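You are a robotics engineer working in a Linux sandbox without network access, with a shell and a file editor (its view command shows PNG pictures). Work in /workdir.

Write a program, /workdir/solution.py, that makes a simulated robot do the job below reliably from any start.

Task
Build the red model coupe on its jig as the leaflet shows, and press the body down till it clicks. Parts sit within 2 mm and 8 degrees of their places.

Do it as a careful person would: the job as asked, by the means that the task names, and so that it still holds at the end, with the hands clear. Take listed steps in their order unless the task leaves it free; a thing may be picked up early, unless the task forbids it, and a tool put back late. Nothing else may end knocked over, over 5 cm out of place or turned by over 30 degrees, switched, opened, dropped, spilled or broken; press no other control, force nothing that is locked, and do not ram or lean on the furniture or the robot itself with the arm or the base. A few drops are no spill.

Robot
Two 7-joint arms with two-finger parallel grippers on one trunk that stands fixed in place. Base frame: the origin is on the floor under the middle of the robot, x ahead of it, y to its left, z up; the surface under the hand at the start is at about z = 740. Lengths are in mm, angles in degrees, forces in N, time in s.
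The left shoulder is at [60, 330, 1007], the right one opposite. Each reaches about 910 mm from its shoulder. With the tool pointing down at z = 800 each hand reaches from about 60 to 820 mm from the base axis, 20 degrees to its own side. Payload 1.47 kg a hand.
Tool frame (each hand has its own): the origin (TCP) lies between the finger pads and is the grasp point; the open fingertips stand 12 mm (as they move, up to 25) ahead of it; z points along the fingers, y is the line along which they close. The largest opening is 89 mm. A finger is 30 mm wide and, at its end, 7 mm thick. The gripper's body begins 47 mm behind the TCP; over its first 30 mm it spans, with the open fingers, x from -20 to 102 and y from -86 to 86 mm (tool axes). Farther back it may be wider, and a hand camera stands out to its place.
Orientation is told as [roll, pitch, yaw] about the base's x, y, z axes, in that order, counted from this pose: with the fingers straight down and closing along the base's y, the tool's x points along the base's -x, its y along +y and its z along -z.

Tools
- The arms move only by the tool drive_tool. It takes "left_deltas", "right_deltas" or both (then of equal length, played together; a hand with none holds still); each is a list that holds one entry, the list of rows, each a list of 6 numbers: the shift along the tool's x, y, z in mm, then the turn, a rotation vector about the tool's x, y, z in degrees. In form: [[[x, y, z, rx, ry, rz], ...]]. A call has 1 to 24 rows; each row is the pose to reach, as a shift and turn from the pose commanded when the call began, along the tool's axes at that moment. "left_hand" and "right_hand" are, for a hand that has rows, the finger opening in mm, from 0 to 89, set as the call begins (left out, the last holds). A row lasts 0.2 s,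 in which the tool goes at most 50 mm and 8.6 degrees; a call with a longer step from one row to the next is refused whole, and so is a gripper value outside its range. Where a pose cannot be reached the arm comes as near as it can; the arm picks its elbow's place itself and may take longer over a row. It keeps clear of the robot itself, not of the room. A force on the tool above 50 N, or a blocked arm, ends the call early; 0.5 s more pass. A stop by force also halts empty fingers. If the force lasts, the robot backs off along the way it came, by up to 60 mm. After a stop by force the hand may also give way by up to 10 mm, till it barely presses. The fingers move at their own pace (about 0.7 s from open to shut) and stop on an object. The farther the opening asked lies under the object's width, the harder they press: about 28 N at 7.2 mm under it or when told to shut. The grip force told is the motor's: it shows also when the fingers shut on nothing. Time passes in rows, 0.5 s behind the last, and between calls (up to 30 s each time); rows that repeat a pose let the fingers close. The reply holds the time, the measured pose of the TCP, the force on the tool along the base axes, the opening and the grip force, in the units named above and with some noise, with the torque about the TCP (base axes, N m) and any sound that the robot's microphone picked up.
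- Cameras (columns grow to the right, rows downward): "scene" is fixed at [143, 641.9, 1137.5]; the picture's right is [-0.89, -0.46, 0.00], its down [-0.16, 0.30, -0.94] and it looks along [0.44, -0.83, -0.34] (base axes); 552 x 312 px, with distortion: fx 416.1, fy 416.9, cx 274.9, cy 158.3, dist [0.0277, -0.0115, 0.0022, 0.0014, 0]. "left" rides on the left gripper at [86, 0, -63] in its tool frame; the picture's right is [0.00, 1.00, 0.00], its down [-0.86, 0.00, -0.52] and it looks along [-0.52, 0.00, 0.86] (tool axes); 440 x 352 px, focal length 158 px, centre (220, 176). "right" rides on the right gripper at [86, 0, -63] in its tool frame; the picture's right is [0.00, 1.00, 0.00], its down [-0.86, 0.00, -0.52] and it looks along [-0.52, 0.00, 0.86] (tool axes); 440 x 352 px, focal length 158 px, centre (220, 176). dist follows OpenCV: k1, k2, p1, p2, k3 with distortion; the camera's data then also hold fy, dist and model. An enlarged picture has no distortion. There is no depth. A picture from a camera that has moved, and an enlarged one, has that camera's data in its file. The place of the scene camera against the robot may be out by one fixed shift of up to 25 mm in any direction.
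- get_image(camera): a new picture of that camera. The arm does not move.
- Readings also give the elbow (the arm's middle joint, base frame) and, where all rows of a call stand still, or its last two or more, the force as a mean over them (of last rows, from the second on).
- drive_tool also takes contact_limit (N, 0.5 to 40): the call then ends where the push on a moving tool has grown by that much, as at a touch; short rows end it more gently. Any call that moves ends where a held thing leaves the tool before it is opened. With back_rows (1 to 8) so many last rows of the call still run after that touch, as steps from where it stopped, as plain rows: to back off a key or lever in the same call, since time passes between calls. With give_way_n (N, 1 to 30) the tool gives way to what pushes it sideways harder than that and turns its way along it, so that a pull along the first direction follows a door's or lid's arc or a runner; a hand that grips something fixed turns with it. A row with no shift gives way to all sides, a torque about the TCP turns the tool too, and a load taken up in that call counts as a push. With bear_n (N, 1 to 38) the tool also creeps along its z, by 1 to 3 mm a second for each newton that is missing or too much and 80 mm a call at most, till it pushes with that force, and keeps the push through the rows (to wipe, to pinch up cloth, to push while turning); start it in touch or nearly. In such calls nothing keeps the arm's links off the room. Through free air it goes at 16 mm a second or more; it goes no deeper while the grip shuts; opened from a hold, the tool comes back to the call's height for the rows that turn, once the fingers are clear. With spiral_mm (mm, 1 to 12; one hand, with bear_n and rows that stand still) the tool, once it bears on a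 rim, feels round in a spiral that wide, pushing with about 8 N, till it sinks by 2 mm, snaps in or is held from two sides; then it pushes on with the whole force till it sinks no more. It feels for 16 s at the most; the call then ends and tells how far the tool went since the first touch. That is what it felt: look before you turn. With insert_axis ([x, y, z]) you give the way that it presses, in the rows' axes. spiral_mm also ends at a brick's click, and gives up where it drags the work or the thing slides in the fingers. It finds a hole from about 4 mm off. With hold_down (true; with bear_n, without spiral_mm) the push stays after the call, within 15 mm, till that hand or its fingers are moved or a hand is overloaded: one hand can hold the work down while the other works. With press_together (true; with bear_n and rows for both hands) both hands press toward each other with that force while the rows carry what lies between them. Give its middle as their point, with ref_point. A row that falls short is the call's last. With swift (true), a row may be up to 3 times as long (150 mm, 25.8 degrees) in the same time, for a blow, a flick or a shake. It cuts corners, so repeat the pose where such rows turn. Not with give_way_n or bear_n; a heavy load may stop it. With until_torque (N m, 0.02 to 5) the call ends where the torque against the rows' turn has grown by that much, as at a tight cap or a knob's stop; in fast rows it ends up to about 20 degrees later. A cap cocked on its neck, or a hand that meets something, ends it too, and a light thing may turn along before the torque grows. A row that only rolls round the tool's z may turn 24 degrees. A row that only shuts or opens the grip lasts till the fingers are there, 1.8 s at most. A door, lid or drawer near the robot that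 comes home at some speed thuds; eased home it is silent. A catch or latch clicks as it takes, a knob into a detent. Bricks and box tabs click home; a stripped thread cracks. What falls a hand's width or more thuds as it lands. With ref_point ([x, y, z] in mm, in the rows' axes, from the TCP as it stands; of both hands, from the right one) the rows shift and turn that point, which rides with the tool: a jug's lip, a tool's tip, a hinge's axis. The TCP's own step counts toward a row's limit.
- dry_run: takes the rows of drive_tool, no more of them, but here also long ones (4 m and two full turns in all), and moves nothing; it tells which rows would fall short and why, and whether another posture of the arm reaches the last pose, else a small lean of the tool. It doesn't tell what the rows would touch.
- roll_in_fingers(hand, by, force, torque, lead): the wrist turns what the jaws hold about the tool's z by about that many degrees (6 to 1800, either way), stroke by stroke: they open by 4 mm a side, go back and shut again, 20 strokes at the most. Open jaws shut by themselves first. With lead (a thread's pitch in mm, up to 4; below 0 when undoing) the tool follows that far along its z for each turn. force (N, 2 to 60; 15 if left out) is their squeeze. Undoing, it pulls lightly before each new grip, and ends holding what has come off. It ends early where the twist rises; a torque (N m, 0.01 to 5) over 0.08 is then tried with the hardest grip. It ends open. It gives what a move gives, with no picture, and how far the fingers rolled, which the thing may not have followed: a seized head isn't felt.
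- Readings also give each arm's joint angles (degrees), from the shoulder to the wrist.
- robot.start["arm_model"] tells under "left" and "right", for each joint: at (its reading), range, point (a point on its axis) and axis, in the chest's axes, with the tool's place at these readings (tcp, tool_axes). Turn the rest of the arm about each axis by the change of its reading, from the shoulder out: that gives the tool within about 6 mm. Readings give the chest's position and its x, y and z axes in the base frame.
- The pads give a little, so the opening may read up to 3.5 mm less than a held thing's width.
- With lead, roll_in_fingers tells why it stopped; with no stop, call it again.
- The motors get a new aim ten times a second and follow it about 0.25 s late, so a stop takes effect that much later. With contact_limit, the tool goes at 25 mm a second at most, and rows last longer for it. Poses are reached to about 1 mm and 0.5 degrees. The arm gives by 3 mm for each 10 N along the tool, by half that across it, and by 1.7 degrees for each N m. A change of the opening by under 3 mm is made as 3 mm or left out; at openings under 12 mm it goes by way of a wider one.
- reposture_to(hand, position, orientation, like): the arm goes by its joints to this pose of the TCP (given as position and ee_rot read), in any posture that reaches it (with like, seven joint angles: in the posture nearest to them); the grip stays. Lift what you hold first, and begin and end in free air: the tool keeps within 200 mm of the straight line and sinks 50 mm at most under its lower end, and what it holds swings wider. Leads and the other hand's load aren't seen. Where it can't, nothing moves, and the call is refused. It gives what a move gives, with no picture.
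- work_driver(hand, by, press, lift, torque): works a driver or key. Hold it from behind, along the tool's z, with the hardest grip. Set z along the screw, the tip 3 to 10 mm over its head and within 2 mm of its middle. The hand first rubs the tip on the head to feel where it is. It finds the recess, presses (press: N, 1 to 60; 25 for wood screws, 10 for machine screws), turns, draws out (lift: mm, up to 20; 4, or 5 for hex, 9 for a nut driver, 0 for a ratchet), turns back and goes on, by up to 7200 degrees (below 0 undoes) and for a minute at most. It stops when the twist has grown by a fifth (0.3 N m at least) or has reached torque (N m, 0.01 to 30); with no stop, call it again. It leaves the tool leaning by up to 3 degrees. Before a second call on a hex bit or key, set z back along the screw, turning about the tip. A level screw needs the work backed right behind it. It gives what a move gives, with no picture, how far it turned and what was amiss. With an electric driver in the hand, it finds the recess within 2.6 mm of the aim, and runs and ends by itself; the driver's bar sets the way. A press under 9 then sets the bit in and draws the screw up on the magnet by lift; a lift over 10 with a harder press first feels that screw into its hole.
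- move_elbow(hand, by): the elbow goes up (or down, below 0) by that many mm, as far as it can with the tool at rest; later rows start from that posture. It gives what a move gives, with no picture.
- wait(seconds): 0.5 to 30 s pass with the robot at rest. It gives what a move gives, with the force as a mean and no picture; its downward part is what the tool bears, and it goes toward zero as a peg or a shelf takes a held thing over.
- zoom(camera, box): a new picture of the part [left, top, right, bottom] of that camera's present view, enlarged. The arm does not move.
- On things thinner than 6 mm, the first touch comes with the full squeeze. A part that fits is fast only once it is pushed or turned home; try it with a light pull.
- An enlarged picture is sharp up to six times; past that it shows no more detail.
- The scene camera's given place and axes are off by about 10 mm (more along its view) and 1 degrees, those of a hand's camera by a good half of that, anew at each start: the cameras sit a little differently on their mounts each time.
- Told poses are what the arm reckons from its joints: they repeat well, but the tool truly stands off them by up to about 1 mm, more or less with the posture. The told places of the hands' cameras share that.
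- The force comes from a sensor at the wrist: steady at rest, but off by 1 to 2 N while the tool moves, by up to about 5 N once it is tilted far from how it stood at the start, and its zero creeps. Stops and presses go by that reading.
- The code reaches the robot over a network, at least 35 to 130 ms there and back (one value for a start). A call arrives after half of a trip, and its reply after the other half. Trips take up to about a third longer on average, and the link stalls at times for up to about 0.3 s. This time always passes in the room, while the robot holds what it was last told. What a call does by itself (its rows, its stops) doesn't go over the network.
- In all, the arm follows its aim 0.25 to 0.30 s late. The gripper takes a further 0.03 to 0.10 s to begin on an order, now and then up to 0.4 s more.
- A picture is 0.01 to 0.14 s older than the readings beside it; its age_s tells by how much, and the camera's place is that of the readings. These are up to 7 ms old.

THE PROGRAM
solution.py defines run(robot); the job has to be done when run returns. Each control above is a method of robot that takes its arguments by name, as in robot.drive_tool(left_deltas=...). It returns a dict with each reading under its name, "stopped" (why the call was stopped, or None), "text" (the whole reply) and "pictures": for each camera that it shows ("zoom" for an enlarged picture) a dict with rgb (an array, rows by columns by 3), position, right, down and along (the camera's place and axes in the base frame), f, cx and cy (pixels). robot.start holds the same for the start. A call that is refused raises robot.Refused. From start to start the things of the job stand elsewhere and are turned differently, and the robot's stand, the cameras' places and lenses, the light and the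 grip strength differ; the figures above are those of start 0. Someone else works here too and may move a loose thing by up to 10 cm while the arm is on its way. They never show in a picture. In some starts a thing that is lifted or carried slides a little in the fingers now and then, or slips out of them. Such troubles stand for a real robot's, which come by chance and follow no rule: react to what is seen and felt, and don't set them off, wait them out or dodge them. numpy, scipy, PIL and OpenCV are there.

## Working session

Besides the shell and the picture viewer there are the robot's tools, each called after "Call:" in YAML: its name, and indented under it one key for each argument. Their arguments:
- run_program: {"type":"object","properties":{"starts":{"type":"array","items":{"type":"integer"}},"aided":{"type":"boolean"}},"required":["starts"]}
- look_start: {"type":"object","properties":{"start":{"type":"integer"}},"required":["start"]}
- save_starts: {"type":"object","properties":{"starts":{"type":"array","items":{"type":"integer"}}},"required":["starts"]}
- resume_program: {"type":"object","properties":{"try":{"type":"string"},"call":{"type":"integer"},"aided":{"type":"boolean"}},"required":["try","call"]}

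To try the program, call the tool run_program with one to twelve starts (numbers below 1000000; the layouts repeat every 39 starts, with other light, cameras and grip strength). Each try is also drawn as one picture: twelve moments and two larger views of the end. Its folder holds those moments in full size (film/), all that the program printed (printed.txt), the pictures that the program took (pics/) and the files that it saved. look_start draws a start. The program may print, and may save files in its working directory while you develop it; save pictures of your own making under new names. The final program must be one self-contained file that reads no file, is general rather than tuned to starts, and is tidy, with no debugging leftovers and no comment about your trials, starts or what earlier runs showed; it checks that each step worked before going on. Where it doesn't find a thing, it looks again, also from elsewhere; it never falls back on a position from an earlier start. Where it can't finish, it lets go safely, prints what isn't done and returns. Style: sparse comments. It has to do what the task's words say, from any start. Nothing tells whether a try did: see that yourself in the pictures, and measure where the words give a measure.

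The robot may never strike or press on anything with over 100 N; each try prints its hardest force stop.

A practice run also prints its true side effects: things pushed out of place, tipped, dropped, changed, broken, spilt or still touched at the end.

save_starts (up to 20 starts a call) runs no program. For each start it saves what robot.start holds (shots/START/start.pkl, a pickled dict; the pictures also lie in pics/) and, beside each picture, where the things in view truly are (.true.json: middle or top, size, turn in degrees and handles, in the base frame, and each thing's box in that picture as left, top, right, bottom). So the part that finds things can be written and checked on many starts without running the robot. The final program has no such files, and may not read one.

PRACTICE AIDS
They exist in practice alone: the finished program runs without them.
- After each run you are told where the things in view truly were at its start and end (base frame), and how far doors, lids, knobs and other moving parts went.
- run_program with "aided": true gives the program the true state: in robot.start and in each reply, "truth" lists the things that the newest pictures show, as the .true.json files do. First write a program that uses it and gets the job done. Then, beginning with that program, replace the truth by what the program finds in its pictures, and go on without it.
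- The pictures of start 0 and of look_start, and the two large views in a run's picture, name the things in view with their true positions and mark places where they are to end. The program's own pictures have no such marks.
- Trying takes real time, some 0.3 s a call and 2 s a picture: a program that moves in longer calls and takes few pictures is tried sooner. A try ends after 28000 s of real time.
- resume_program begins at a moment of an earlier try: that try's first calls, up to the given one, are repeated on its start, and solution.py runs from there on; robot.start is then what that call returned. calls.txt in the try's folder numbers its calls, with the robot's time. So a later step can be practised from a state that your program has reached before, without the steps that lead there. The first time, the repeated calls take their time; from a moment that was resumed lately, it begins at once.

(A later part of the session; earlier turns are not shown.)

```bash
cd /workdir && sed -n 120,172p src/b_shapes.py; cat src/d_arm.py src/d_table.py src/e_cal.py
```

```text
            for x, sill, waist, low, shoulder, high, deck in stations]
    solids = [np.vstack(pair) for pair in zip(ribs, ribs[1:])]
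    solids.append(both_sides([(-40, 29.1, 29.9), (-17.4, 25.3, 39.2), (12.6, 23.8, 39.1), (35, 27.5, 28.1), (-20, 35, 27),
                              (15, 34, 25), (-40, 30, 25), (37, 29, 22), (-15, 8, 40.6), (11, 8, 40.6)]))
    outlines = [(loop([(-35, 22.95, 34.25), (-19.25, 22.5, 40.35)]), (-0.35, 0, 1)),
                (loop([(15.3, 22.95, 38.7), (35, 27.85, 28.05)]), (0.55, 0, 1)),
                (loop([(38.75, 19.75, 27.4), (61.1, 16.65, 23.4), (79.2, 11.2, 17.05)]), (0.2, 0, 1))]
    window = np.array([(-18.9, 36.6, 28.5), (-18.9, 26.6, 39.15), (10.95, 25.9, 38.55), (14.75, 26.8, 37.5), (14.85, 34.95, 25.75)])
    for side in SIDES:
        solids += [box(-85.85, -74.3, 11.65 * side, 20.35 * side, 27, 31), peg(-78, 16 * side, 31, 6)]
        outlines.append((window * [1, side, 1], (0, side, 0.8)))
    return Shape([(solid, "red") for solid in solids], outlines, step=2.0)


def board_shape():
    (x0, y0), (x1, y1) = BOARD_BOUNDS
    rails = [(box(x - 2, x + 2, -72, 8, MAT_Z - 1, MAT_Z + 3.3), "any") for x in (-245.6, -222.5, -170.6, -147.5)]
    return Shape([(box(x0, x1, y0, y1, TABLE_Z, MAT_Z), "any")] + rails, step=2.5)


PAN, BOARD = pan_shape(), board_shape()
MAT = Shape([(box(*(BOARD_BOUNDS + [[2.5], [-2.5]]).T.ravel(), MAT_Z - 0.1, MAT_Z), "any")], step=6.0)
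LEAFLET = Shape([(across([(0, 0), (270 * LEAFLET_SLOPE, 270), (160, 0)], -LEAFLET_HALF_WIDTH, LEAFLET_HALF_WIDTH), "any")], step=3.0)
LEAFLET_FOOT = Shape([(across([(0, 0.5), (2.5, 5), (3, 0)], -210.5, 210.5), "steel")]
                     + [(across([(0, 0.5), (33, 60), (33, 59)], 204.5 * side, 210.5 * side), "steel") for side in SIDES], step=2.0)

# ---------------------------------------------------------------- the gripper's shape (tool axes)

CAMERA = shift(86, 0, -63) @ turn(y=-31.08) @ turn(z=90)
WIDEST = 89.0


def plate(half, round_off, y0, y1, z0, z1):
    corner = [(half - round_off * (1 - np.cos(a)), z1 - round_off * (1 - np.sin(a))) for a in np.radians([0, 30, 60, 90])]
    return across([(x * side, z) for x, z in corner + [(half, z0)] for side in SIDES], y0, y1)


FINGER = Shape([(plate(16.2, 3, 1.9, 6.8, -28, -0.3), "black"), (plate(14.9, 2.4, 0, 2, -28, -0.9), "black"),
                (plate(7.7, 5, 6.6, 14, -28, -7.4), "black"), (box(-16.3, 16.3, -0.05, 6.9, -39, -27), None),
                (box(-7.8, 7.8, 6, 14.1, -39, -27), None), (box(-16, 16, 3, 19, -60, -38), None),
                (box(-16, 16, -15, 50, -120, -58), None)], step=1.0)
PALM = np.array([(-21, 24, 0, 86, -95, -46), (-42, 42, 0, 55, -280, -80), (-62, -30, 0, 25, -135, -85),
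                 (20, 90, 0, 8, -135, -75), (70, 112, 0, 17, -100, -50)], float)


def tip_reach(opening):
    """How far the fingertips stand ahead of the TCP; the fingers swing on links."""
    return np.sqrt(55.0 ** 2 - (opening / 2 - 9.0) ** 2) - 30.05


def finger_poses(tool, opening):
    return [tool @ turn(z=way) @ shift(0, opening / 2, tip_reach(opening)) for way in (0, 180)]

from b_shapes import *  #DEV
from c_fit import *  #DEV

# ---------------------------------------------------------------- the arms

DOWN = turn(y=180)


class Stuck(Exception):
    """The job cannot go on."""


class Setback(Exception):
    """A step went wrong and is to be begun again."""


class OutOfReach(Setback):
    """Another pose may serve."""


def tool_pose(position, yaw=0.0, pitch=0.0):
    return shift(*position) @ turn(z=yaw) @ turn(y=-pitch) @ DOWN


def lean_of(tools):
    return np.degrees(np.arccos(np.clip(-tools[..., 2, 2], -1, 1)))


def yaw_of(tools):
    """The yaw that is left once the tool's lean is undone."""
    return heading(-tools[..., :2, 0] - tools[..., :2, 2] * tools[..., 2:3, 0] / (1.000001 - tools[..., 2:3, 2]))


class Arm:
    def __init__(self, robot, side):
        self.robot, self.side = robot, side
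        self.sign = 1 if side == "left" else -1
        self.shoulder = np.add(robot.start["chest position"], robot.start["arm_model"][side]["point"][0])
        self.mount = np.eye(4)  # the camera's true pose in its told one
        self.offset = np.zeros(3)  # brings this arm's readings into the frame that both arms share
        self.camera_bias = np.zeros(3)
        self.load = np.zeros((0, 3))  # the corners of what it holds
        self.barred = []  # poses that it failed to reach
        self.heard = ""
        self.lens = View(robot.start["pictures"][side], self.mount)
        self.read(robot.start)
        self.camera_bias = (self.lens.told @ inv(CAMERA) - self.pose)[:3, 3]
        self.read(robot.start)
        self.told_aim, self.arrivals = self.told, 1

    def read(self, reply):
        self.reply = reply
        self.heard += str(reply.get("heard", ""))
        self.opening, self.squeeze, self.joints = (reply[f"{self.side}_{name}"] for name in ("opening", "grip_force", "joint angles"))
        self.force = np.array(reply[f"{self.side}_contact_force"], float)
        roll, pitch, yaw = reply[f"{self.side}_ee_rot"]
        self.told = shift(*reply[f"{self.side}_position"] + self.camera_bias) @ turn(z=yaw) @ turn(y=pitch) @ turn(x=roll) @ DOWN
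        return reply

    @property
    def pose(self):
        return shift(*self.offset) @ self.told

    @property
    def aim(self):
        """The pose last commanded, which the next rows start from."""
        return shift(*self.offset) @ self.told_aim

    def stretch(self, tools):
        """The distance from shoulder to wrist."""
        axis = tools[..., :3, 2]
        to_wrist = tools[..., :3, 3] - 247 * axis - self.shoulder
        axial = (to_wrist * axis).sum(-1)
        return np.hypot(axial, norm(np.cross(to_wrist, axis), axis=-1) - 76)

    def bearing(self, tools):
        return heading(tools[..., :3, 3] - 150 * tools[..., :3, 2] - self.shoulder)

    def wrist_turn(self, tools):
        """From 0 to 360; the last joint's stops lie at both ends."""
        return (yaw_of(tools) - self.bearing(tools)) % 360

    def strain(self, tools):
        """Zero for an easy pose, infinite for one out of reach."""
        stretch, wound = self.stretch(tools), abs(self.wrist_turn(tools) - 180)
        inward = -(unit(tools[..., :2, 3] - self.shoulder[:2]) * tools[..., :2, 2]).sum(-1)
        nearness = np.maximum([(stretch - 600) / 36, (310 - stretch) / 50, (wound - 140) / 26, (inward - 0.2) / 0.5], 0)
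        reached = nearness.max(0) < 1
        for pose in self.barred:
            reached &= (abs(tools - pose)[..., :3, :] > (0.12, 0.12, 0.12, 45)).any((-1, -2))
        return np.where(reached, (nearness ** 2).sum(0), np.inf)

    def drive(self, poses, opening=None, **options):
        """Tells whether the rows ran to their end."""
        if opening is not None:
            options[f"{self.side}_hand"] = float(np.clip(opening, 0, WIDEST))
        rows = np.array([untwist(inv(self.aim) @ pose) for pose in poses])
        stopped = self.read(self.robot.drive_tool(**{f"{self.side}_deltas": [rows.tolist()]}, **options))["stopped"]
        said = [l.replace("the force on the tool changed by as much as", "touch#").split("#")[0][:130] for l in self.reply["text"].split("\n") if not l.startswith(("left_", "right_", "chest", "clock", "stops so", "hardest")) and "joints allow" not in l]  #DEV
        if said: print("   said", said, self.force)  #DEV
        self.told_aim, start = self.told_aim @ twist(rows[-1]), self.told_aim
        if stopped:  # the aim is left on the rows' line, as far along as the tool got
            line = np.vstack([np.linspace(a, b, 30) for a, b in zip([0 * rows[0], *rows], rows)])
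            self.told_aim = start @ twist(line[norm(line - untwist(inv(start) @ self.told), axis=1).argmin()])
            self.arrivals = 0
        if not close(self.aim, self.pose, 2.5 + 0.7 * norm(self.force), 2):
            self.told_aim, self.arrivals = self.told, 1
        return not stopped

    def arrive(self):
        """At rest in free air the tool stands, on average, where it is aimed."""
        self.arrivals = min(self.arrivals + 1, 10)
        self.told_aim = self.told_aim @ twist(untwist(inv(self.aim) @ self.pose) / self.arrivals)

    def leg(self, start, goal, stride=35.0):
        """Even steps from one pose to another, turning the way that keeps the wrist off its stops."""
        lean0, lean1 = (unit(np.cross(-UP, tool[:3, 2])) * lean_of(tool) for tool in (start, goal))
        yaw = yaw_of(start)
        swing = (yaw_of(goal) - yaw + 180) % 360 - 180
        wound = 180 + self.sign * self.joints[6] + swing + self.bearing(start) - self.bearing(goal)
        swing += 360 * round((self.wrist_turn(goal) - wound) / 360)
        count = int(max(norm((goal - start)[:3, 3]) / stride, np.hypot(swing, norm(lean1 - lean0)) / 6.5)) + 1
        return [shift(*(start + (goal - start) * t)[:3, 3]) @ turn(*(lean0 + (lean1 - lean0) * t)) @ turn(z=yaw + swing * t) @ DOWN
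                for t in np.arange(1, count + 1) / count]

    def move(self, *goals, opening=None, stride=40.0, **options):
        """Goes through the poses and comes to rest; tells whether it got there."""
        path = [self.aim]
        for goal in goals:
            step = untwist(inv(path[-1]) @ goal)
            count = int(max(norm(step[:3]) / stride, norm(step[3:]) / 7.5)) + 1
            path += [path[-1] @ twist(step * t) for t in np.arange(1, count + 1) / count]
        path = path[1:] + 3 * path[-1:]
        for first in range(0, len(path), 24):
            if not close(self.aim, path[first], 49, 8.5) or not self.drive(path[first:first + 24], opening, **options):
                return False
        return close(self.pose, goals[-1], 4, 3)

    def glide(self, *goals, **options):
        """Moves through free air; tells whether it got there."""
        if self.move(*goals, **options):
            self.arrive()
            return True
        if self.reply["stopped"]:
            raise Setback(f"the {self.side} arm was stopped on its way")
        return False

    def straighten(self):
        """Brings the elbow back over the line from shoulder to wrist; it drifts aside as the arm works."""
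        like = np.array(self.joints)
        like[[0, 2, 6]] = -self.sign * self.bearing(self.pose), 0, self.sign * (self.wrist_turn(self.pose) - 180)
        self.read(self.reply)
        self.told_aim, self.arrivals = self.told, 5
        self.read(self.robot.reposture_to(hand=self.side, position=self.reply[f"{self.side}_position"],
                                          orientation=self.reply[f"{self.side}_ee_rot"], like=like.tolist()))
        print("  straight", self.side, like.round(), np.round(self.joints), untwist(inv(self.aim) @ self.pose).round(1), self.reply["stopped"])  #DEV
        if not close(self.aim, self.pose, 2.5, 2):
            self.told_aim, self.arrivals = self.told, 1

    def grip(self, opening):
        self.drive([self.aim] * 2, opening)

    def zoom(self, pixel, half_height):
        half = np.clip(half_height, self.lens.size[1] / 12, self.lens.size[1] / 2) * self.lens.size / self.lens.size[1]
        pixel = np.clip(pixel, half, self.lens.size - half)
        window = np.r_[pixel - half, pixel + half].round().astype(int).tolist()
        for _ in range(5):  # the arm may still be creeping
            view = View(self.robot.zoom(camera=self.side, box=window)["pictures"]["zoom"], self.mount)
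            before, self.told = self.told, view.told @ inv(CAMERA)
            if close(before, self.told, 0.28, 0.18):
                break
        view.told, view.pose = shift(*self.offset) @ view.told, shift(*self.offset) @ view.pose
        view.tool, view.opening = view.told @ inv(CAMERA), self.opening
        view.blockers = [(FINGER, pose) for pose in finger_poses(view.tool, self.opening)]
        view.call = getattr(self.robot, "n", 0)  #DEV
        return view

    def look(self, points, border=4.0):
        """An enlarged picture that holds the points."""
        in_camera = apply(inv(self.pose @ CAMERA @ self.mount), points)
        pixels = self.lens.pixels(in_camera)
        low, high = pixels.min(0), pixels.max(0)
        half = ((high - low) / 2 / self.lens.size).max() * self.lens.size[1]
        return self.zoom((low + high) / 2, half + border * self.lens.focal / max(in_camera[:, 2].mean(), 50))

    def look_wide(self):
        return self.zoom(self.lens.size / 2, self.lens.size[1] / 2)

    def viewpoint(self, eye, yaw, pitch=0.0):
        """The tool's pose that puts the camera at the eye."""
        return tool_pose(eye, yaw, pitch) @ shift(*-CAMERA[:3, 3])

    def eased(self, tool, pivot):
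        """The pose tipped about the pivot, toward the shoulder, as far as the reach demands."""
        axis = unit(np.cross(pivot - self.shoulder, UP))
        tools = np.array([shift(*pivot) @ turn(*axis * tip) @ shift(*-pivot) @ tool for tip in range(0, 40, 3)])
        return tools[np.argmin(self.strain(tools) + 0.1 * np.arange(len(tools)))]
from d_arm import *  #DEV

# ---------------------------------------------------------------- what is on the table, and the ways round it

WORK_AREA = 600.0  # to either side of the jig; a wall may stand beyond


class Part:
    def __init__(self, kind, pose):
        self.kind, self.shape, self.pose = kind, kind.shape, pose
        self.step = None  # that it was fitted in
        self.failed_grips = []
        self.clarity = 0.0  # how well its edges showed at the last close look

    @property
    def middle(self):
        return apply(self.pose, self.shape.middle)


class Table:
    def __init__(self):
        self.jig = self.leaflet = None
        self.parts = []

    @property
    def level(self):
        return TABLE_HEIGHT if self.jig is None else self.jig[2, 3] + TABLE_Z

    def loose(self, kind):
        return [part for part in self.parts[::-1] if part.kind is kind and not part.step]

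    def near_car(self, point):
        return (abs(apply(inv(self.jig), point)[:2]) < (125, 75)).all()

    def things(self, without=None):
        fixed = [(PAN, self.jig), (BOARD, self.jig), (LEAFLET, self.leaflet)]
        return [thing for thing in fixed if thing[1] is not None] + [(part.shape, part.pose) for part in self.parts if part is not without]

    def hiding(self, view, shape, pose):
        """The view with the fingers and everything on the table in its way, but for this one thing."""
        view = copy.copy(view)
        view.blockers = view.blockers[:2] + [(other, shift(z=-1.0) @ at) for other, at in self.things() if other is not shape or at is not pose]
        return view

    def room(self, tools, narrow, wide, without=None):
        """How far the hand stays from everything in each of these poses, which lie near one another."""
        cloud = np.vstack([apply(pose, shape.cloud) for shape, pose in self.things(without)])
        boxes = hand_boxes(narrow, wide)
        corners = tools[:, None, :3, 3] + hand_corners(narrow, wide) @ tools[:, :3, :3].transpose(0, 2, 1)
        local = apply(inv(self.jig), corners)
        floor = np.minimum(local[..., 2] - TABLE_Z, np.maximum(beyond_board(local).max(2), local[..., 2] - MAT_Z))
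        room = (floor - 6 * (hand_corners(narrow, wide)[:, 2] < -40)).min(1)
        above = room > 0
        if above.any():
            distance = norm((cloud - tools[above, :3, 3].mean(0))[:, :2], axis=1)
            fingers = room_around(tools[above], boxes[:4], cloud[distance < wide / 2 + 65])
            palm = room_around(tools[above], boxes[4:], cloud[distance < 220][::4]) - 9
            room[above] = np.min([room[above], fingers, palm], axis=0)
        return room

    def cleared(self, arm, tool):
        """The pose raised over everything, kept near the board and drawn back from the leaflet."""
        corners = np.vstack([hand_corners(0, WIDEST), arm.load])
        tops = [apply(part.pose, part.shape.corners)[:, 2].max() for part in self.parts]
        tool = shift(z=max(max(tops + [self.level + 52]) + 10 - apply(tool, corners)[:, 2].min(), 0)) @ tool
        if self.jig is not None:
            along = apply(inv(self.jig) @ tool, corners)[:, 0]
            tool = shift(*(min(WORK_AREA - along.max(), 0) + max(-WORK_AREA - along.min(), 0)) * self.jig[:3, 0]) @ tool
        if self.leaflet is None:
            return tool
        x, y, z = apply(inv(self.leaflet) @ tool, corners).T
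        depth = np.minimum(x - z * LEAFLET_SLOPE + 12, 2 * (LEAFLET_HALF_WIDTH + 50 - abs(y))).max()
        return shift(*-max(depth, 0) * self.leaflet[:3, 0]) @ tool

    def admits(self, arm, tool):
        return arm.strain(tool) < np.inf and close(tool, self.cleared(arm, tool), 0.5, 1)

    def travel(self, arm, goal, opening=None):
        """Goes up, across over everything, and down."""
        for _ in range(2):
            if abs(arm.joints[2]) > 28 and arm.glide(shift(*(arm.shoulder - arm.aim[:3, 3])[:2] * 0.04, 30) @ self.cleared(arm, arm.aim)):
                with suppress(arm.robot.Refused):
                    arm.straighten()
            start, end = self.cleared(arm, arm.aim), self.cleared(arm, goal)
            if opening is not None and abs(opening - arm.opening) > 2 and not close(start, arm.aim, 3, 1):
                arm.glide(start)
            if arm.glide(start, *(self.cleared(arm, pose) for pose in arm.leg(start, end)), goal, opening=opening):
                return
            print("  travel fell short", untwist(inv(goal) @ arm.pose).round(1), arm.reply[f"{arm.side}_joint angles"], arm.stretch(goal).round(), arm.wrist_turn(goal).round(), lean_of(goal).round())  #DEV
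        arm.barred.append(goal)
        raise OutOfReach(f"the {arm.side} arm did not get there")
from d_table import *  #DEV

# ---------------------------------------------------------------- finding the jig and truing the cameras


def find_jig(table, arm):
    """The floor pan's rough pose, from the green board that it stands on."""
    for x, y in ((480, -60), (420, 120), (420, -240)):
        table.travel(arm, tool_pose([x, y, 1100], arm.bearing(shift(x, y)) + 30 * arm.sign, -10), WIDEST)
        view = arm.look_wide()
        mask = cv2.morphologyEx(greenish(view.tone).astype(np.uint8), cv2.MORPH_CLOSE, np.ones((3, 3)))
        outlines, _ = cv2.findContours(mask, cv2.RETR_EXTERNAL, cv2.CHAIN_APPROX_NONE)
        if not outlines:
            continue
        rim = view.on_level(max(outlines, key=cv2.contourArea)[:, 0], TABLE_HEIGHT + MAT_Z - TABLE_Z)
        centre, size, yaw = cv2.minAreaRect(rim[:, :2].astype(np.float32))
        if norm(sorted(size, reverse=True) - np.ptp(BOARD_BOUNDS, axis=0)) > 50:
            continue
        yaw += 90 * (size[0] < size[1])
        guesses = [shift(*centre, TABLE_HEIGHT - TABLE_Z) @ turn(z=yaw + way) @ shift(*-BOARD_BOUNDS.mean(0)) for way in (0, 180)]
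        view = arm.look(np.vstack([apply(guess, PAN.corners) for guess in guesses]), 15)
        fits = [refine(PAN, [view], pose, (4, 3, 2, 1), (5, 5, 1, 0.01, 0.01, 2)) for pose in search(PAN, [view], guesses, lattice(24, 2), 1.2)]
        jig = max(fits, key=lambda pose: edge_support(PAN, [view], pose))
        if edge_support(PAN, [view], jig) > 0.25:
            return jig
    raise Stuck("the jig was not found")


def calibrate(table, arm, jig):
    """Finds how the camera sits on the hand from views of the pan and the fingers; returns the pan's pose."""
    pans, fingers = [], []
    for yaw, slant, pitch, opening in ((20, 5, -10, 30), (80, 40, 20, 60), (180, 15, 0, WIDEST)):
        eye = jig[:3, 3] + apply(turn(z=yaw * arm.sign) @ turn(y=-slant), 190 * UP)
        table.travel(arm, arm.eased(arm.viewpoint(eye, yaw * arm.sign, pitch), jig[:3, 3]), opening)
        pans += [arm.look(apply(jig, box(0, 92 * end, -38, 38, 0, 8)), 12) for end in SIDES]
        fingers.append(arm.look(np.vstack([apply(pose, FINGER.points) for pose in finger_poses(arm.pose, arm.opening)]), 8))
        fingers[-1].blockers = []

    def seen_pans(numbers):
        return [inv(view.told @ twist(numbers[:6])) @ nudge(jig, np.r_[numbers[6:9] + numbers[10 + i // 2 * 3:][:3], 0, 0, numbers[9]])
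                for i, view in enumerate(pans)]

    def layout(numbers):
        items = [(PAN, view, view.pose @ pose) for view, pose in zip(pans, seen_pans(numbers))]
        for view in fingers:
            tool = view.pose @ inv(CAMERA @ twist(numbers[:6]))
            items += [(FINGER, view, pose) for pose in finger_poses(tool, view.opening)]
        return items

    def supports(numbers, of):
        return [edge_support(shape, [view], pose) for shape, view, pose in layout(numbers) if shape is of]

    def misses(numbers):
        gaps = [untwist(inv(fit) @ pose) / [0.5, 0.5, 0.5, 0.3, 0.3, 0.2] for fit, pose in zip(fits, seen_pans(numbers)[::2])]
        return np.concatenate(gaps + [numbers / slack])

    fits = []
    for pair in zip(pans[::2], pans[1::2]):
        guesses = [shift(*along * unit(pair[0].eye - jig[:3, 3])) @ jig @ turn(z=yaw) for along in range(-24, 25, 3) for yaw in (-3, -1.5, 0, 1.5, 3)]
        tries = [refine(PAN, pair, pose, (4, 3, 2.5, 2, 1, 0.6), (10, 10, 10, 2, 2, 2)) for pose in search(PAN, pair, guesses, lattice(36, 2), 1.2, 3)]
        if DEBUG: print([(untwist(t).round(1).tolist(), round(edge_support(PAN, pair, t), 2)) for t in tries])  #DEV
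        fits.append(inv(pair[0].pose) @ max(tries, key=lambda pose: edge_support(PAN, pair, pose)))
    slack = np.array([5] * 3 + [1] * 3 + [15] * 3 + [3] + [0.2] * 9, float)
    numbers = least_squares(misses, np.zeros(len(slack)), loss="soft_l1").x
    slide = np.zeros(len(slack))  # the pan alone hardly tells the camera's place along the fingers
    slide[:3], slide[8] = CAMERA[2, :3], -1
    numbers = max((numbers + along * slide for along in np.arange(-10, 10, 0.5)), key=lambda n: sum(supports(n, FINGER)))
    numbers = adjust(layout, slack, (1.5, 1.5, 1.2, 0.8, 0.6, 0.4, 0.4), numbers)
    support = supports(numbers, PAN) + supports(numbers, FINGER)
    print("cal", arm.side, numbers[:6].round(1), abs(numbers[10:]).max().round(2), min(support[:6]).round(2), min(support[6:]).round(2))  #DEV
    if DEBUG: DEBUG(layout(numbers))  #DEV
    if min(support) < 0.25 or min(support[6:]) < 0.42:
        return None
    arm.mount = twist(numbers[:6])
    return nudge(jig, np.r_[numbers[6:9], 0, 0, numbers[9]])


def overview(arm, low, high, z, grain=0.6):
    """One picture of a patch of the table as if taken straight down, put together from enlarged ones."""
    eye = (arm.pose @ CAMERA @ arm.mount)[:3, 3]
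    width, height = ((high - low)[::-1] / grain).astype(int)
    picture = dict(rgb=np.zeros((height, width, 3)), position=eye, right=[0, 1, 0], down=[1, 0, 0], along=[0, 0, -1],
                   f=(eye[2] - z) / grain, cx=(eye[1] - low[1]) / grain, cy=(eye[0] - low[0]) / grain)
    whole = View(picture, np.eye(4))
    grid = np.dstack(np.meshgrid(np.arange(width), np.arange(height))).astype(np.float32)
    marks = np.float32([(0.3, 0.3), (0.7, 0.3), (0.7, 0.7), (0.3, 0.7)] * whole.size)

    def pixels_in(view):
        return cv2.perspectiveTransform(grid, cv2.getPerspectiveTransform(marks, np.float32(view.project(whole.on_level(marks, z)))))

    wide = arm.look_wide()
    coarse = sample(wide.rgb, pixels_in(wide)).astype(np.float32)
    total, weight = 1e-3 * coarse, np.full((height, width, 1), 1e-3, np.float32)
    xs, ys = (np.linspace(a, b, int(np.ceil((b - a) / (300 * grain))) + 1) for a, b in zip(low, high))
    for (x0, x1), (y0, y1) in itertools.product(zip(xs, xs[1:]), zip(ys, ys[1:])):
        tile = arm.look(box(x0, x1, y0, y1, z, z), 6)
        pixels = pixels_in(tile)
        room = np.minimum(pixels, tile.size.astype(np.float32) - 1 - pixels)
        share = np.clip(np.minimum(room[..., :1], room[..., 1:]), 0, 12)
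        fine = sample(tile.rgb, pixels).astype(np.float32)
        inside = share[..., 0] > 0
        if inside.any():
            total += share * fine * np.median((coarse[inside][::7] + 1) / (fine[inside][::7] + 1), axis=0)
            weight += share
    whole = View(dict(picture, rgb=np.clip(total / weight, 0, 255)), np.eye(4))
    whole.source = wide
    return whole


def vantage(table, arm, eye, points):
    """A pose in reach, with the camera near the eye, that shows most of the points; and its cost."""
    options = []
    lens = arm.lens
    for pull, yaw, pitch in itertools.product((0, 0.08, 0.16, 0.3), range(0, 360, 30), (-15, -5, 5, 15)):
        tool = arm.viewpoint(eye + pull * (arm.shoulder - eye), yaw, pitch)
        if table.admits(arm, tool):
            lens.pose, lens.blockers = tool @ CAMERA, [(FINGER, pose) for pose in finger_poses(tool, WIDEST)]
            swing = abs(arm.wrist_turn(tool) - arm.wrist_turn(arm.pose))
            options.append((1 - lens.shows(points).mean() + pull / 2 + swing / 6000, tool))
    return min(options, key=lambda option: option[0], default=(np.inf, None))
```

```bash
cd /workdir && cat src/f_kit.py src/g_find.py src/h_plan.py
```

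```text
from e_cal import *  #DEV

# ---------------------------------------------------------------- the kit

HALF_TURN = turn(z=180)


def righting(up):
    """The least turn that makes this direction point up."""
    return turn(*unit(np.cross(up, UP) + [1e-6, 0, 0]) * angle(up, UP))


class Kind:
    """A sort of part. Its symmetries leave it the same; its twins only look nearly the same.

    A hold is the axis along which the fingers close, the block that they close on, and a cost."""

    def __init__(self, name, shape, paint, holds, symmetries=(), twins=()):
        self.name, self.shape, self.paint, self.holds = name, shape, list(PAINTS).index(paint), holds
        self.symmetries = np.array([np.eye(4), *symmetries])
        spins = np.array([untwist(symmetry)[3:] for symmetry in self.symmetries])
        self.turns_that_matter = ~((abs(spins) > 1) & (norm(spins, axis=1, keepdims=True) < 20)).any(0)
        self.twins = [shift(*shape.middle) @ twin @ shift(*-shape.middle) for twin in twins]
        self.centre = shape.skin.mean(0)
        faces = np.unique(ConvexHull(shape.corners).equations.round(4), axis=0)
        self.face_ups, self.face_heights = -faces[:, :3], -(faces[:, :3] @ self.centre + faces[:, 3])
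        self.ups = np.array([UP])  # the ways in which it can lie, upright first
        for up in self.face_ups[self.settled(np.vstack([np.eye(3)[:2], -np.eye(3)]))]:
            if (self.symmetries[:, :3, :3] @ up @ self.ups.T).max() < 0.95:
                self.ups = np.vstack([self.ups, up])
        self.stances = [righting(up) for up in self.ups]
        self.stance_of_face = (self.face_ups @ self.symmetries[:, :3, :3] @ self.ups.T).max(0).argmax(1)

    def settled(self, ups):
        """The face that it comes to lie on, let go with each of these ways up."""
        first, onward = ((ways @ (self.face_ups.T / self.face_heights)).argmax(-1) for ways in (ups, self.face_ups))
        return onward[onward[onward[onward]]][first]

    def upright(self, pose):
        return (pose @ self.symmetries)[:, 2, 2].max() > 0.8

    def toppled(self, pose):
        """The pose that it tips into when it is let go on a level top."""
        foot = min(apply(pose, self.shape.corners), key=lambda corner: corner[2])
        return shift(*foot) @ righting(pose[:3, :3] @ self.face_ups[self.settled(pose[2, :3])]) @ shift(*-foot) @ pose

    def lying(self, attitude, spot):
        """The pose with the middle over the spot and the lowest point level with it."""
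        return shift(*spot - np.r_[apply(attitude, self.shape.middle)[:2], apply(attitude, self.shape.corners)[:, 2].min()]) @ attitude

    @cached_property
    def grips(self):
        """The tool's poses in the part's frame, with the width and the cost of each."""
        tools, widths, costs = [], [], []
        for axis, block, penalty in self.holds:
            frame = shift(*block.mean(0)) @ dict(x=turn(z=90), y=turn(), z=turn(x=90))[axis] @ DOWN
            length, width, height = np.ptp(apply(inv(frame), block), axis=0)
            face = apply(frame, lattice(7, 1)[:, [0, 2, 1]] / 15 * [length, 0, height])
            for pitch, flip in itertools.product([0] if len(self.symmetries) > 30 else range(0, 360, 15), (0, 180)):
                turned = frame @ turn(y=pitch) @ turn(z=flip)
                x, _, z = apply(inv(turned), face).T
                for side, depth in itertools.product((0, -4, 4, -7, 7, -10, 10, -14, 14), np.arange(z.min() + 3, z.max() + 4, max(1.2, z.max() / 4))):
                    covered = (abs(x - side) < 14.5) & (z < depth - 0.7) & (z > depth - 34)
                    area = covered.mean() * length * height
                    if area > min(20, 0.5 * length * height):
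                        lever = norm((face[covered].mean(0) - block.mean(0))[:2])
                        tools.append(turned @ shift(side, 0, depth - tip_reach(width)))
                        widths.append(width)
                        costs.append(penalty + 6 / np.sqrt(area) + 0.08 * lever + 0.01 * abs(side))
        return self.unhindered(np.array(tools), np.array(widths), np.array(costs), 1.3)

    def unhindered(self, tools, widths, costs, deeper):
        """Those grips in which the open fingers, even so much deeper, stay off the part itself."""
        free = np.ones(len(tools), bool)
        for width in set(widths):
            free[widths == width] = room_around(tools[widths == width] @ shift(z=deeper), hand_boxes(width + 3, width + 3), self.shape.cloud) > 0.5
        return tools[free], widths[free], costs[free]


AXLE = Kind("wheel set", axle_shape(), "black",
            [("y", box(-9, 9, -38.5, 38.5, -9, 9), 0), ("y", box(-9, 9, 28.5, 38.5, -12, 12), 3), ("x", box(-13, 13, 29.5, 37.5, -3, 3), 3)],
            [turn(z=way) @ turn(y=roll) for way in (0, 180) for roll in range(0, 360, 10)][1:])
ENGINE = Kind("engine", engine_shape(), "steel",
              [("x", box(-18.3, 19.3, -12, 12, 5, 14.5), 0), ("y", box(-14, 14, -20.35, 20.35, 8.5, 14.5), 0)], twins=[HALF_TURN])
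PLENUM = Kind("plenum", plenum_shape(), "steel", [(axis, box(-15.05, 15.05, -5.55, 5.55, 0, 9), cost) for axis, cost in zip("xyz", (0, 1, 1))],
              [HALF_TURN])
SILENCER = Kind("silencer", silencer_shape(), "bronze",
                [("y", box(-5.5, 5.5, -21.05, 21.05, 0, 12), 0), ("x", box(-7.4, 5.55, -21, 21, 0, 12), 1.5), ("z", box(-5.5, 5.5, -21, 21, 0, 12), 1)],
                twins=[HALF_TURN])
SPARE = Kind("spare wheel", spare_shape(), "yellow", [("y", box(-4, 4, -11, 11, 0.5, 7.5), 0), ("z", box(-8, 8, -8, 8, 0, 8), 1)],
             [turn(z=yaw) for yaw in range(15, 360, 15)])
TUB = Kind("tub", tub_shape(), "red", [("y", box(-18, 18, -32.25, 32.25, 0, 14), 0), ("x", box(-33.95, 33.95, -20, 20, 0, 9.7), 0.3)])
SEAT = Kind("seat", seat_shape(), "tan",
            [("y", box(-16.5, -13.5, -6.8, 6.8, 22.5, 30), 0), ("y", box(-12, -8, -9.05, 9.05, 5, 20), 0), ("y", box(-11, 11, -9.65, 9.65, 0, 4), 0.3),
             ("z", box(-2, 10, -9, 9, 0, 5.8), 1.5)])
DASHBOARD = Kind("dashboard", dashboard_shape(), "red",
                 [("y", box(-6, 6, -29, 29, 0, 8.9), 0), ("x", box(-6.05, 6.05, -25, 6, 0, 8.9), 1), ("z", box(-6, 6, -25, 6, 0, 8.9), 1.5)])
BODY = Kind("body", body_shape(), "red", [("y", box(-12, 20, -39.8, 39.8, 7, 21), 0)])
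WING = Kind("wing", wing_shape(), "black", [("y", box(-8.8, 7.8, -34.08, 34.08, 4.1, 12.7), 0), ("x", box(-7.9, 7.3, -20, 20, 6, 10.7), 3)],
            twins=[HALF_TURN])
PLAINEST_FIRST = [[BODY], [TUB], [DASHBOARD], [SPARE], [SEAT], [ENGINE], [WING], [AXLE], [SILENCER, PLENUM]]

Step = namedtuple("Step", "kind base place")  # a part, the part that it goes on (None: the floor pan) and its place there
STEPS = [Step(AXLE, None, (-51, 0, 4.2)), Step(AXLE, None, (56, 0, 4.2)), Step(ENGINE, None, (-53.25, 0, 0.2)),
         Step(PLENUM, ENGINE, (0.4, 10, 14.9)), Step(PLENUM, ENGINE, (0.4, -10, 14.9)), Step(SILENCER, None, (-82, 0, 0)),
         Step(SPARE, None, (75, 0, 0.3)), Step(TUB, None, (3, 0, 0)), Step(SEAT, TUB, (-8.05, 16, 1.8)), Step(SEAT, TUB, (-8.05, -16, 1.8)),
         Step(DASHBOARD, TUB, (25.55, 0, 9.8)), Step(BODY, None, (0, 0, -1.7)), Step(WING, BODY, (-80, 0, 31.4))]
from f_kit import *  #DEV

# ---------------------------------------------------------------- finding the parts in overviews


def ramp(value, zero, one):
    return np.clip((value - zero) / (one - zero), 0, 1).astype(np.float32)


def true_up(view, jig):
    """Turns the camera a trifle, so that the mat and the pan show where they are."""
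    def layout(step):
        return [(shape, view, view.pose @ inv(view.pose @ turn(*step)) @ jig) for shape in (MAT, PAN)]
    view.pose = view.pose @ turn(*adjust(layout, [0.1] * 3, (3.5, 2.5, 1.5, 1.1)))


def map_paints(view, jig):
    """Marks, paint by paint, what stands out from the mat and the table."""
    on_board = view.silhouette(BOARD.solids[:1], jig)
    inner = cv2.erode(view.silhouette(MAT.solids, jig).astype(np.uint8), disc(7)) > 0
    view.credit = np.where(view.silhouette(BOARD.solids[:1], jig, 3) & ~inner, 0.35, 1).astype(np.float32)
    mat = on_board & greenish(view.plain)
    traits = cv2.transform(view.plain, np.array([[1, -1, 0], [0, 1, -1], [1 / 3] * 3]))
    bare, usual = (mat, MAT_TRAITS) if mat.mean() > 0.05 else (~on_board, WOOD_TRAITS)
    traits += np.float32(usual) - np.median(traits[bare][::11], axis=0)
    small, table = traits[::6, ::6], ~on_board[::6, ::6]
    wood = np.median(small[table], axis=0) if table.any() else np.zeros(3)
    for spread in ((0.05, 0.08, 0.4), (0.04, 0.07, 0.15)):
        weight = (table * np.exp(-(((small - wood) / spread) ** 2).sum(2)) + 1e-5)[..., None] * np.ones(3)
        wood = cv2.GaussianBlur(small * weight, (0, 0), 6) / cv2.GaussianBlur(weight, (0, 0), 6)
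    odd_wood = ramp(norm((traits - cv2.resize(wood, view.size)) / (0.1, 0.16, 0.25), axis=2), 0.6, 1.2)
    odd_mat = ramp(norm((traits - MAT_TRAITS) / (0.2, 0.25, 0.8), axis=2), 0.7, 1.2)
    odd = np.where(inner, odd_mat, np.minimum(odd_mat, odd_wood))
    odd = cv2.morphologyEx(cv2.morphologyEx(odd, cv2.MORPH_CLOSE, disc(3)), cv2.MORPH_OPEN, disc(7))
    view.paints = np.array([odd * np.prod([ramp(np.minimum(traits[..., i] - low, high - traits[..., i]), -0.1, 0)
                                           for i, (low, high) in enumerate(ranges)], axis=0) for ranges in PAINTS.values()])
    view.paints[:, view.silhouette(BOARD.solids[1:], jig, 2)] = 0
    for finger, pose in view.source.blockers:
        view.paints[:, view.silhouette(finger.solids[:5], pose, 12)] = 0


def account_for(views, shape, pose):
    """Keeps a known thing from being taken for another."""
    for view in views:
        view.paints[:, view.silhouette(shape.solids, pose, 3)] = 0
        view.blockers.append((shape, pose))


def discount(view, shape, pose, paint):
    """Lets a known thing's own edges and paint count for less, so that what lies on it stands out."""
    index = shape.edges_seen(apply(inv(pose), view.eye), len(shape.points))
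    for pixel in view.project(apply(pose, shape.points[index])).round().astype(int).tolist():
        cv2.circle(view.credit, pixel, 1, 0.4, -1)
    own = view.silhouette(shape.solids, pose, 2)
    view.paints[paint, own] *= 1 - 0.7 * view.paints[paint, own].sum() / max(own.sum(), 1)
    view.blockers.append((shape, shift(z=-1.0) @ pose))


def find_leaflet(views, jig):
    foot = jig @ shift(0, BOARD_BOUNDS[1, 1] + 40, TABLE_Z)
    guesses = [foot @ shift(x, y) @ turn(z=90 + yaw) for x in range(-120, 121, 40) for y in (-20, 20) for yaw in np.arange(-8, 8, 0.7)]
    fits = [refine(LEAFLET_FOOT, views, pose, (5, 3, 2), (10, 10, 0.01, 0.01, 0.01, 2))
            for pose in search(LEAFLET_FOOT, views, guesses, lattice(20, 2), 1.6, 6)]
    return max(fits, key=lambda pose: edge_support(LEAFLET_FOOT, views, pose) * paint_support(LEAFLET_FOOT, views, pose))


def likely_spots(kind, views, jig, apart):
    """Where the overviews show most of the kind's paint, best first and so many radii apart."""
    grid = apply(jig, np.dstack(np.meshgrid(np.arange(-620, 620, 2.0), np.arange(-420, 360, 2.0), MAT_Z + kind.shape.middle[2])))
    total = count = 0
    for view in views:
        pixels = view.project(grid)
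        inside = ((pixels > 0) & (pixels < view.size - 1)).all(2)
        total, count = total + sample(view.paints[kind.paint], pixels) * inside, count + inside
    radius = kind.shape.radius
    area = cv2.GaussianBlur(cv2.filter2D(4 * total / np.maximum(count, 1), -1, disc(int(radius) + 1).astype(float)), (0, 0), radius / 8)
    while area.max() > 0.15 * radius ** 2:
        spot = grid.reshape(-1, 3)[area.argmax()]
        area[norm(grid - spot, axis=2) < apart * radius] = 0
        yield spot


def attitudes(kind, stances):
    """The stances at every yaw that makes a difference."""
    found = []
    for stance, yaw in itertools.product(stances, np.arange(0, 360, min(12, 260 / kind.shape.radius))):
        attitude = turn(z=yaw) @ stance
        if not found or np.einsum("sij,aij->sa", attitude @ kind.symmetries[1:], found).max(initial=0) < 3.982:
            found.append(attitude)
    return found


def ways_to_lie(kind, stances, spot, jig):
    """The poses that a part may have at a spot: on the mat, the table or the pan, or slanted over the board's edge."""
    local, radius = apply(inv(jig), spot), kind.shape.radius
    beyond = beyond_board(local)
    floors = ((MAT_Z, beyond.max() < 15), (TABLE_Z, beyond.max() > -10), (0, abs(local[0]) < 95 and abs(local[1]) < 38))
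    rests = [(np.eye(4), z) for z, possible in floors if possible]
    for axis in np.flatnonzero((abs(beyond - 5) < radius) & (beyond.max() < radius + 5)):
        outward = np.eye(3)[axis] * np.sign(local[axis])
        rests += [(turn(*np.cross(UP, outward) * slant), TABLE_Z) for slant in (7, 15, 25, 37, 50) if slant < 900 / radius]
    return [jig @ kind.lying(slope @ attitude, np.r_[local[:2], z]) for attitude in attitudes(kind, stances) for slope, z in rests]


def fits_on_heap(kind, spot, views, things, level):
    """Likely poses of a part that lies near the spot, at any slant, on whatever is there."""
    shape, corner, shifts = kind.shape, spot[:2] - 120, lattice(8, 1.3)
    cloud = np.vstack([apply(pose, other.cloud) for other, pose in things])
    relief = np.full((240, 240), level, np.float32)
    np.maximum.at(relief, tuple((cloud[:, :2] - corner).clip(0, 239).astype(int).T), cloud[:, 2])
    relief = cv2.morphologyEx(relief, cv2.MORPH_CLOSE, disc(7))

    def lifts(pose):
        points = apply(pose, shape.cloud[::len(shape.cloud) // 120])
        return (relief[tuple((points[:, None, :2] + shifts[:, :2] - corner).astype(int).T)] - points[:, 2]).max(1)

    slopes = [turn(*apply(turn(z=way), [slant, 0, 0])) for slant in range(0, 50, 14) for way in np.arange(0, 360, 840 / max(slant, 1))]
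    top = np.r_[spot[:2], relief[110:130, 110:130].max()]
    poses = [kind.lying(slope @ attitude, top) for attitude in attitudes(kind, kind.stances) for slope in slopes]
    steepest = copy.copy(max(views, key=lambda view: unit(view.eye - spot)[2]))
    steepest.blockers, steepest.source = [], None
    poses = search(shape, views, search(shape, [steepest], poses, shifts, 1.0, 250, lifts), lattice(2, 1, (-2, 0, 2, 4)), 0.8, 14)
    return [refine(shape, views, pose, (3, 2, 1.5, 1, 0.6), most=200) for pose in poses]


def paint_support(shape, views, pose):
    """The view that shows the paint best counts most, since a shiny part may mirror the table."""
    values = []
    for view in views:
        index = shape.skin_seen(apply(inv(pose), view.eye))
        index = index[view.shows(apply(pose, shape.skin[index]))]
        column, row = view.project(apply(pose, shape.skin[index])).round().astype(int).T
        values.append(view.paints[shape.paint[index], row, column] * 0.7 + view.paints[-1, row, column] * 0.3)
    shares = [some.sum() / (len(some) + 2) for some in [np.concatenate(values)] + values]
    return (shares[0] + max(shares)) / 2


def likeness(kind, views, pose):
    """From 0 to 1: edges where they are due, the right paints inside the outline, and none just outside it."""
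    shape = kind.shape
    rings = [view.silhouette(shape.solids, pose, 8) & ~view.silhouette(shape.solids, pose, 2) for view in views]
    spilt = np.mean([view.paints[kind.paint][ring].sum() / max(ring.sum(), 1) for view, ring in zip(views, rings)])
    return edge_support(shape, views, pose) * paint_support(shape, views, pose) ** 1.5 * (1 - spilt)


def fit_at(kind, stances, spot, views, jig):
    shape = kind.shape
    views = sorted((view for view in views if view.shows(spot[None], 20)[0]), key=lambda view: norm(view.project(spot) - view.size / 2))[:2]
    if not views:
        return 0.0, shift(*spot)
    guesses = search(shape, views, ways_to_lie(kind, stances, spot, jig), lattice(7 + 0.3 * shape.radius, 1.3), 0.9, 6)
    fits = [refine(shape, views, pose, (2.5, 2, 1.5, 1), (3, 3, 2, 6, 6, 8), 200) for pose in guesses]
    return max(((likeness(kind, views, pose) * (1 if kind.upright(pose) else 0.75), pose) for pose in fits), key=lambda fit: fit[0])


def clash(shape, pose, other, other_pose):
    near = norm(apply(pose, shape.middle) - apply(other_pose, other.middle)) < shape.radius + other.radius
    return near and (other.distance(apply(inv(other_pose) @ pose, shape.skin[:300])) < 1).mean() > 0.15


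def find_parts(wanted, views, jig, ruled_out=()):
    """(kind, pose) for as many of the wanted kinds as the views show: the plainest finds first, fallen parts last."""
    wanted, found = list(wanted), []

    def candidates(kind, stances, apart, spare):
        spots = (spot for spot in likely_spots(kind, views, jig, apart)
                 if not any(other is kind and norm((spot - place)[:2]) < kind.shape.radius for other, place in ruled_out))
        return [(kind, *fit_at(kind, stances, spot, views, jig)) for spot in itertools.islice(spots, wanted.count(kind) + spare)]

    def accept(fits, least):
        for kind, score, pose in sorted(fits, key=lambda fit: -fit[1] * fit[0].shape.radius ** 0.5):
            if score > least and kind in wanted and not any(clash(kind.shape, pose, other.shape, at) for other, at in found):
                wanted.remove(kind)
                found.append((kind, pose))
                account_for(views, kind.shape, pose)
                find_parts.scores[id(pose)] = (score, least)  #DEV

    find_parts.scores = {}  #DEV
    for apart, spare, least in ((1.1, 2, 0.27), (0.6, 7, 0.2)):
        for rivals in PLAINEST_FIRST:
            accept([fit for kind in rivals if kind in wanted for fit in candidates(kind, kind.stances[:1], apart, spare)], least)
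    accept([fit for kind in dict.fromkeys(wanted) for fit in candidates(kind, kind.stances, 1.1, 4)], 0.06)
    return found
from g_find import *  #DEV

# ---------------------------------------------------------------- choosing grips

PICK_GAP, RELEASE_GAP = 6.0, 3.0  # how much wider than the part the fingers stand
REGRIP_COST = 4.0
LEANS = np.array([turn(x=roll) @ turn(y=pitch) @ DOWN for roll in (0, -11, 11, -22, 22) for pitch in range(-55, 56, 5)])
WOBBLES = np.array([turn(x, y) for x, y in ((0, 0), (10, 0), (-10, 0), (0, 10), (0, -10))])

Pick = namedtuple("Pick", "arm grip held width square")  # grip: the tool in the part's frame; held: the part in the tool's


def tightness(room, least=0.6):
    return np.where(room > least, 0.3 * np.maximum(3.3 - room, 0) ** 2, np.inf)


def pose_costs(table, arms, part, tools, widths, gap, easy_lean):
    """By arm, the costs of the tool's poses; these are given by symmetry and grip."""
    strain = np.array([arm.strain(tools) + 0.2 * arm.strain(shift(z=40) @ tools) - arm.sign * tools[..., 1, 3] / 1000 for arm in arms])
    room = np.zeros(tools.shape[:2])
    for i, width in itertools.product(range(len(tools)), set(widths)):
        some = (lean_of(tools[i]) < 66) & (strain[:, i].min(0) < np.inf) & (widths == width)
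        if some.any():
            room[i, some] = table.room(tools[i, some], width - 2, min(width + gap, WIDEST), part)
    return strain + tightness(room) + (lean_of(tools) / easy_lean) ** 2


def hand_height(tools, width):
    """How far the hand stands over z = 0 in each of these poses."""
    corners = hand_corners(width - 2, min(width + PICK_GAP, WIDEST))
    return (tools[..., 2, :3] @ corners.T + tools[..., 2, 3:] - 8 * (corners[:, 2] < -40)).min(-1)


def taking_costs(tools, widths):
    """The costs of taking a part off a bare table with the tool in these poses."""
    room = np.zeros(len(tools))
    for width in set(widths):
        room[widths == width] = hand_height(tools[widths == width], width)
    return tightness(room, 1.0) + np.where(lean_of(tools) < 62, (lean_of(tools) / 45) ** 2, np.inf)


def leaving_costs(kind, grips, widths):
    """By grip and lean, the cost of leaving a part on a bare table, and the stances that it may settle in."""
    turns, which = np.unique(grips[:, :3, :3].round(4), axis=0, return_inverse=True)
    ups = np.einsum("tij,lwj->tlwi", turns, (WOBBLES @ LEANS[:, None])[..., 2, :3])
    faces, ups = kind.settled(ups)[which.ravel()], ups[:, :, 0]
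    lowest, ups = (ups @ kind.shape.corners.T).min(-1)[which.ravel()], ups[which.ravel()]
    gap = lowest - np.einsum("gli,gi->gl", ups, grips[:, :3, 3]) + 1
    for width in set(widths):
        gap[widths == width] -= hand_height(LEANS, width)
    fall = np.maximum(gap, 0) + ups @ kind.centre - lowest - kind.face_heights[faces[..., 0]]
    return np.where(gap < 12, (lean_of(LEANS) / 45) ** 2 + fall / 2.5, np.inf), kind.stance_of_face[faces]


def pinches(part):
    """Grips, with widths and costs, on whatever stands out from a part that lies awkwardly."""
    cloud, found = apply(part.pose, part.shape.cloud), []
    for yaw, pitch, roll in itertools.product(range(0, 180, 10), (0, -25, 25), (0, -15, 15)):
        frame = tool_pose(apply(part.pose, part.kind.centre), yaw, pitch) @ turn(x=roll)
        points = apply(inv(frame), cloud)
        for side, depth in itertools.product((0, -7, 7, -14, 14, -21, 21, -30, 30), (3, 4.5, 6, 9, 13)):
            between = points[abs(points[:, 0] - side) < 14]
            if len(between):
                tip = between[:, 2].min() + depth
                between = between[between[:, 2] < tip - 0.7]
                ends = between[:, 1].min(), between[:, 1].max()
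                one, other = (between[abs(between[:, 1] - end) < 0.8][:, ::2] for end in ends)
                overlap = np.minimum(one.max(0), other.max(0)) - np.maximum(one.min(0), other.min(0))
                width, skew = np.ceil(ends[1] - ends[0]), norm(np.minimum(overlap, 0))
                if 2 < width < 82 and skew < 0.25 * width and max(one[:, 1].min(), other[:, 1].min()) < tip - 2.2:
                    cost = 8 * skew / width + 8 / np.sqrt(np.prod(np.maximum(overlap, 0) + 1)) + 0.05 * abs(one[:, 0].mean())
                    found += [(inv(part.pose) @ frame @ shift(side, np.mean(ends), tip - tip_reach(width)) @ turn(z=flip), width, cost)
                              for flip in (0, 180)]
    return part.kind.unhindered(*map(np.array, zip(*found)), 0)


class Plan:
    """What it costs to get a part to its place from each grip, be it by setting it down and taking it anew."""

    def __init__(self, table, arms, part, goal):
        self.table, self.arms, self.part, self.goal = table, arms, part, goal
        kind = part.kind
        grips, widths, own = kind.grips
        self.direct = pose_costs(table, arms, part, (goal @ kind.symmetries)[:, None] @ grips, widths, RELEASE_GAP, 18).min(1)
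        rests = np.array([kind.lying(stance, np.zeros(3)) for stance in kind.stances])
        taking = np.min([[taking_costs(rest @ symmetry @ grips, widths) for rest in rests] for symmetry in kind.symmetries], axis=0) + own
        taking[1:] += (rests[1:, 2] @ np.r_[kind.centre, 1])[:, None] / 8  # a tall stance is shaky
        leaving, stances = leaving_costs(kind, grips, widths)
        self.via_table = np.full(len(grips), np.inf)
        for _ in range(4):
            self.stance_costs = np.minimum((taking + np.minimum(self.direct.min(0), self.via_table)).min(1), 40)
            self.via_table = (leaving + self.stance_costs[stances].mean(-1)).min(1) + REGRIP_COST

    def choices(self):
        """Sets of grips, the squarest first: the grips by symmetry, how they end up holding, widths, costs, spare opening."""
        kind = self.part.kind
        grips, widths, own = kind.grips
        grips, own = kind.symmetries[:, None] @ grips, own + np.minimum(self.direct, self.via_table)[:, None]
        for rolls in ([0], [-6, 6], [-12, 12], [-20, 20]):
            rolled = np.vstack([grips @ shift(z=15) @ turn(x=roll) @ shift(z=-15) for roll in rolls])
            yield rolled, np.vstack([grips] * len(rolls)), widths, own, 0.4 * rolls[-1], True
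        grips, widths, own = pinches(self.part)
        leaving, stances = leaving_costs(kind, grips, widths)
        yield grips[None], grips[None], widths, own + (leaving + self.stance_costs[stances].mean(-1)).min(1) / 8, 0, False

    def picks(self):
        """Ways to take the part as it lies, best first; a grip that failed twice is not tried again."""
        part = self.part
        for grips, holding, widths, own, spare, square in self.choices():
            tools = part.pose @ grips
            costs = pose_costs(self.table, self.arms, part, tools, widths, PICK_GAP + spare, 45) + own
            failures = sum((abs(tools - tool)[..., :3, :] < (0.2, 0.2, 0.2, 6)).all((-1, -2)) for tool in part.failed_grips)
            costs += np.where(failures > 1, np.inf, 3 * failures)
            while costs.min() < np.inf:
                hand, *best = np.unravel_index(costs.argmin(), costs.shape)
                best = tuple(best)
                print(f"  pick {self.arms[hand].side} cost {costs.min():.1f} w{widths[best[1]]:.0f} lean {lean_of(tools[best]):.0f} spare {spare} {square}")  #DEV
                yield Pick(self.arms[hand], grips[best], inv(holding[best]), widths[best[1]], square)
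                costs[hand][abs(tools - tools[best])[..., :3, :3].max((-1, -2)) < 0.2] = np.inf

    def fitting(self, arm, held, width):
        """The cost of fitting the part as it is held, and the tool's pose for it."""
        tools = self.goal @ self.part.kind.symmetries @ inv(held)
        room = self.table.room(tools, width - 2, width + RELEASE_GAP, self.part)
        costs = arm.strain(tools) + tightness(room + 0.4, 0.45) + (lean_of(tools) / 18) ** 2
        costs += abs(arm.wrist_turn(tools) - arm.wrist_turn(arm.pose)) / 300
        return costs.min(), tools[costs.argmin()]

    def setting_down(self, arm, held, width, spot):
        """The cost of setting the part down at a free spot and going on from there, and the tool's pose for it."""
        leaving, stances = leaving_costs(self.part.kind, inv(held)[None], np.array([width]))
        corners = [apply(lean @ held, self.part.shape.corners) for lean in LEANS]
        tools = np.array([shift(*-np.r_[points.mean(0)[:2], min(points[:, 2].min(), hand_height(lean, width) - 1)]) @ lean
                          for points, lean in zip(corners, LEANS)])
        tools = np.array([shift(*spot) @ turn(z=yaw) @ tools for yaw in range(0, 360, 20)])
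        costs = np.minimum(leaving, 50 + lean_of(LEANS)) + self.stance_costs[stances].mean(-1) + REGRIP_COST + arm.strain(tools)
        costs += abs(tools[..., 0, 2]) + abs(arm.wrist_turn(tools) - arm.wrist_turn(arm.pose)) / 600
        return costs.min(), tools.reshape(-1, 4, 4)[costs.argmin()]
```

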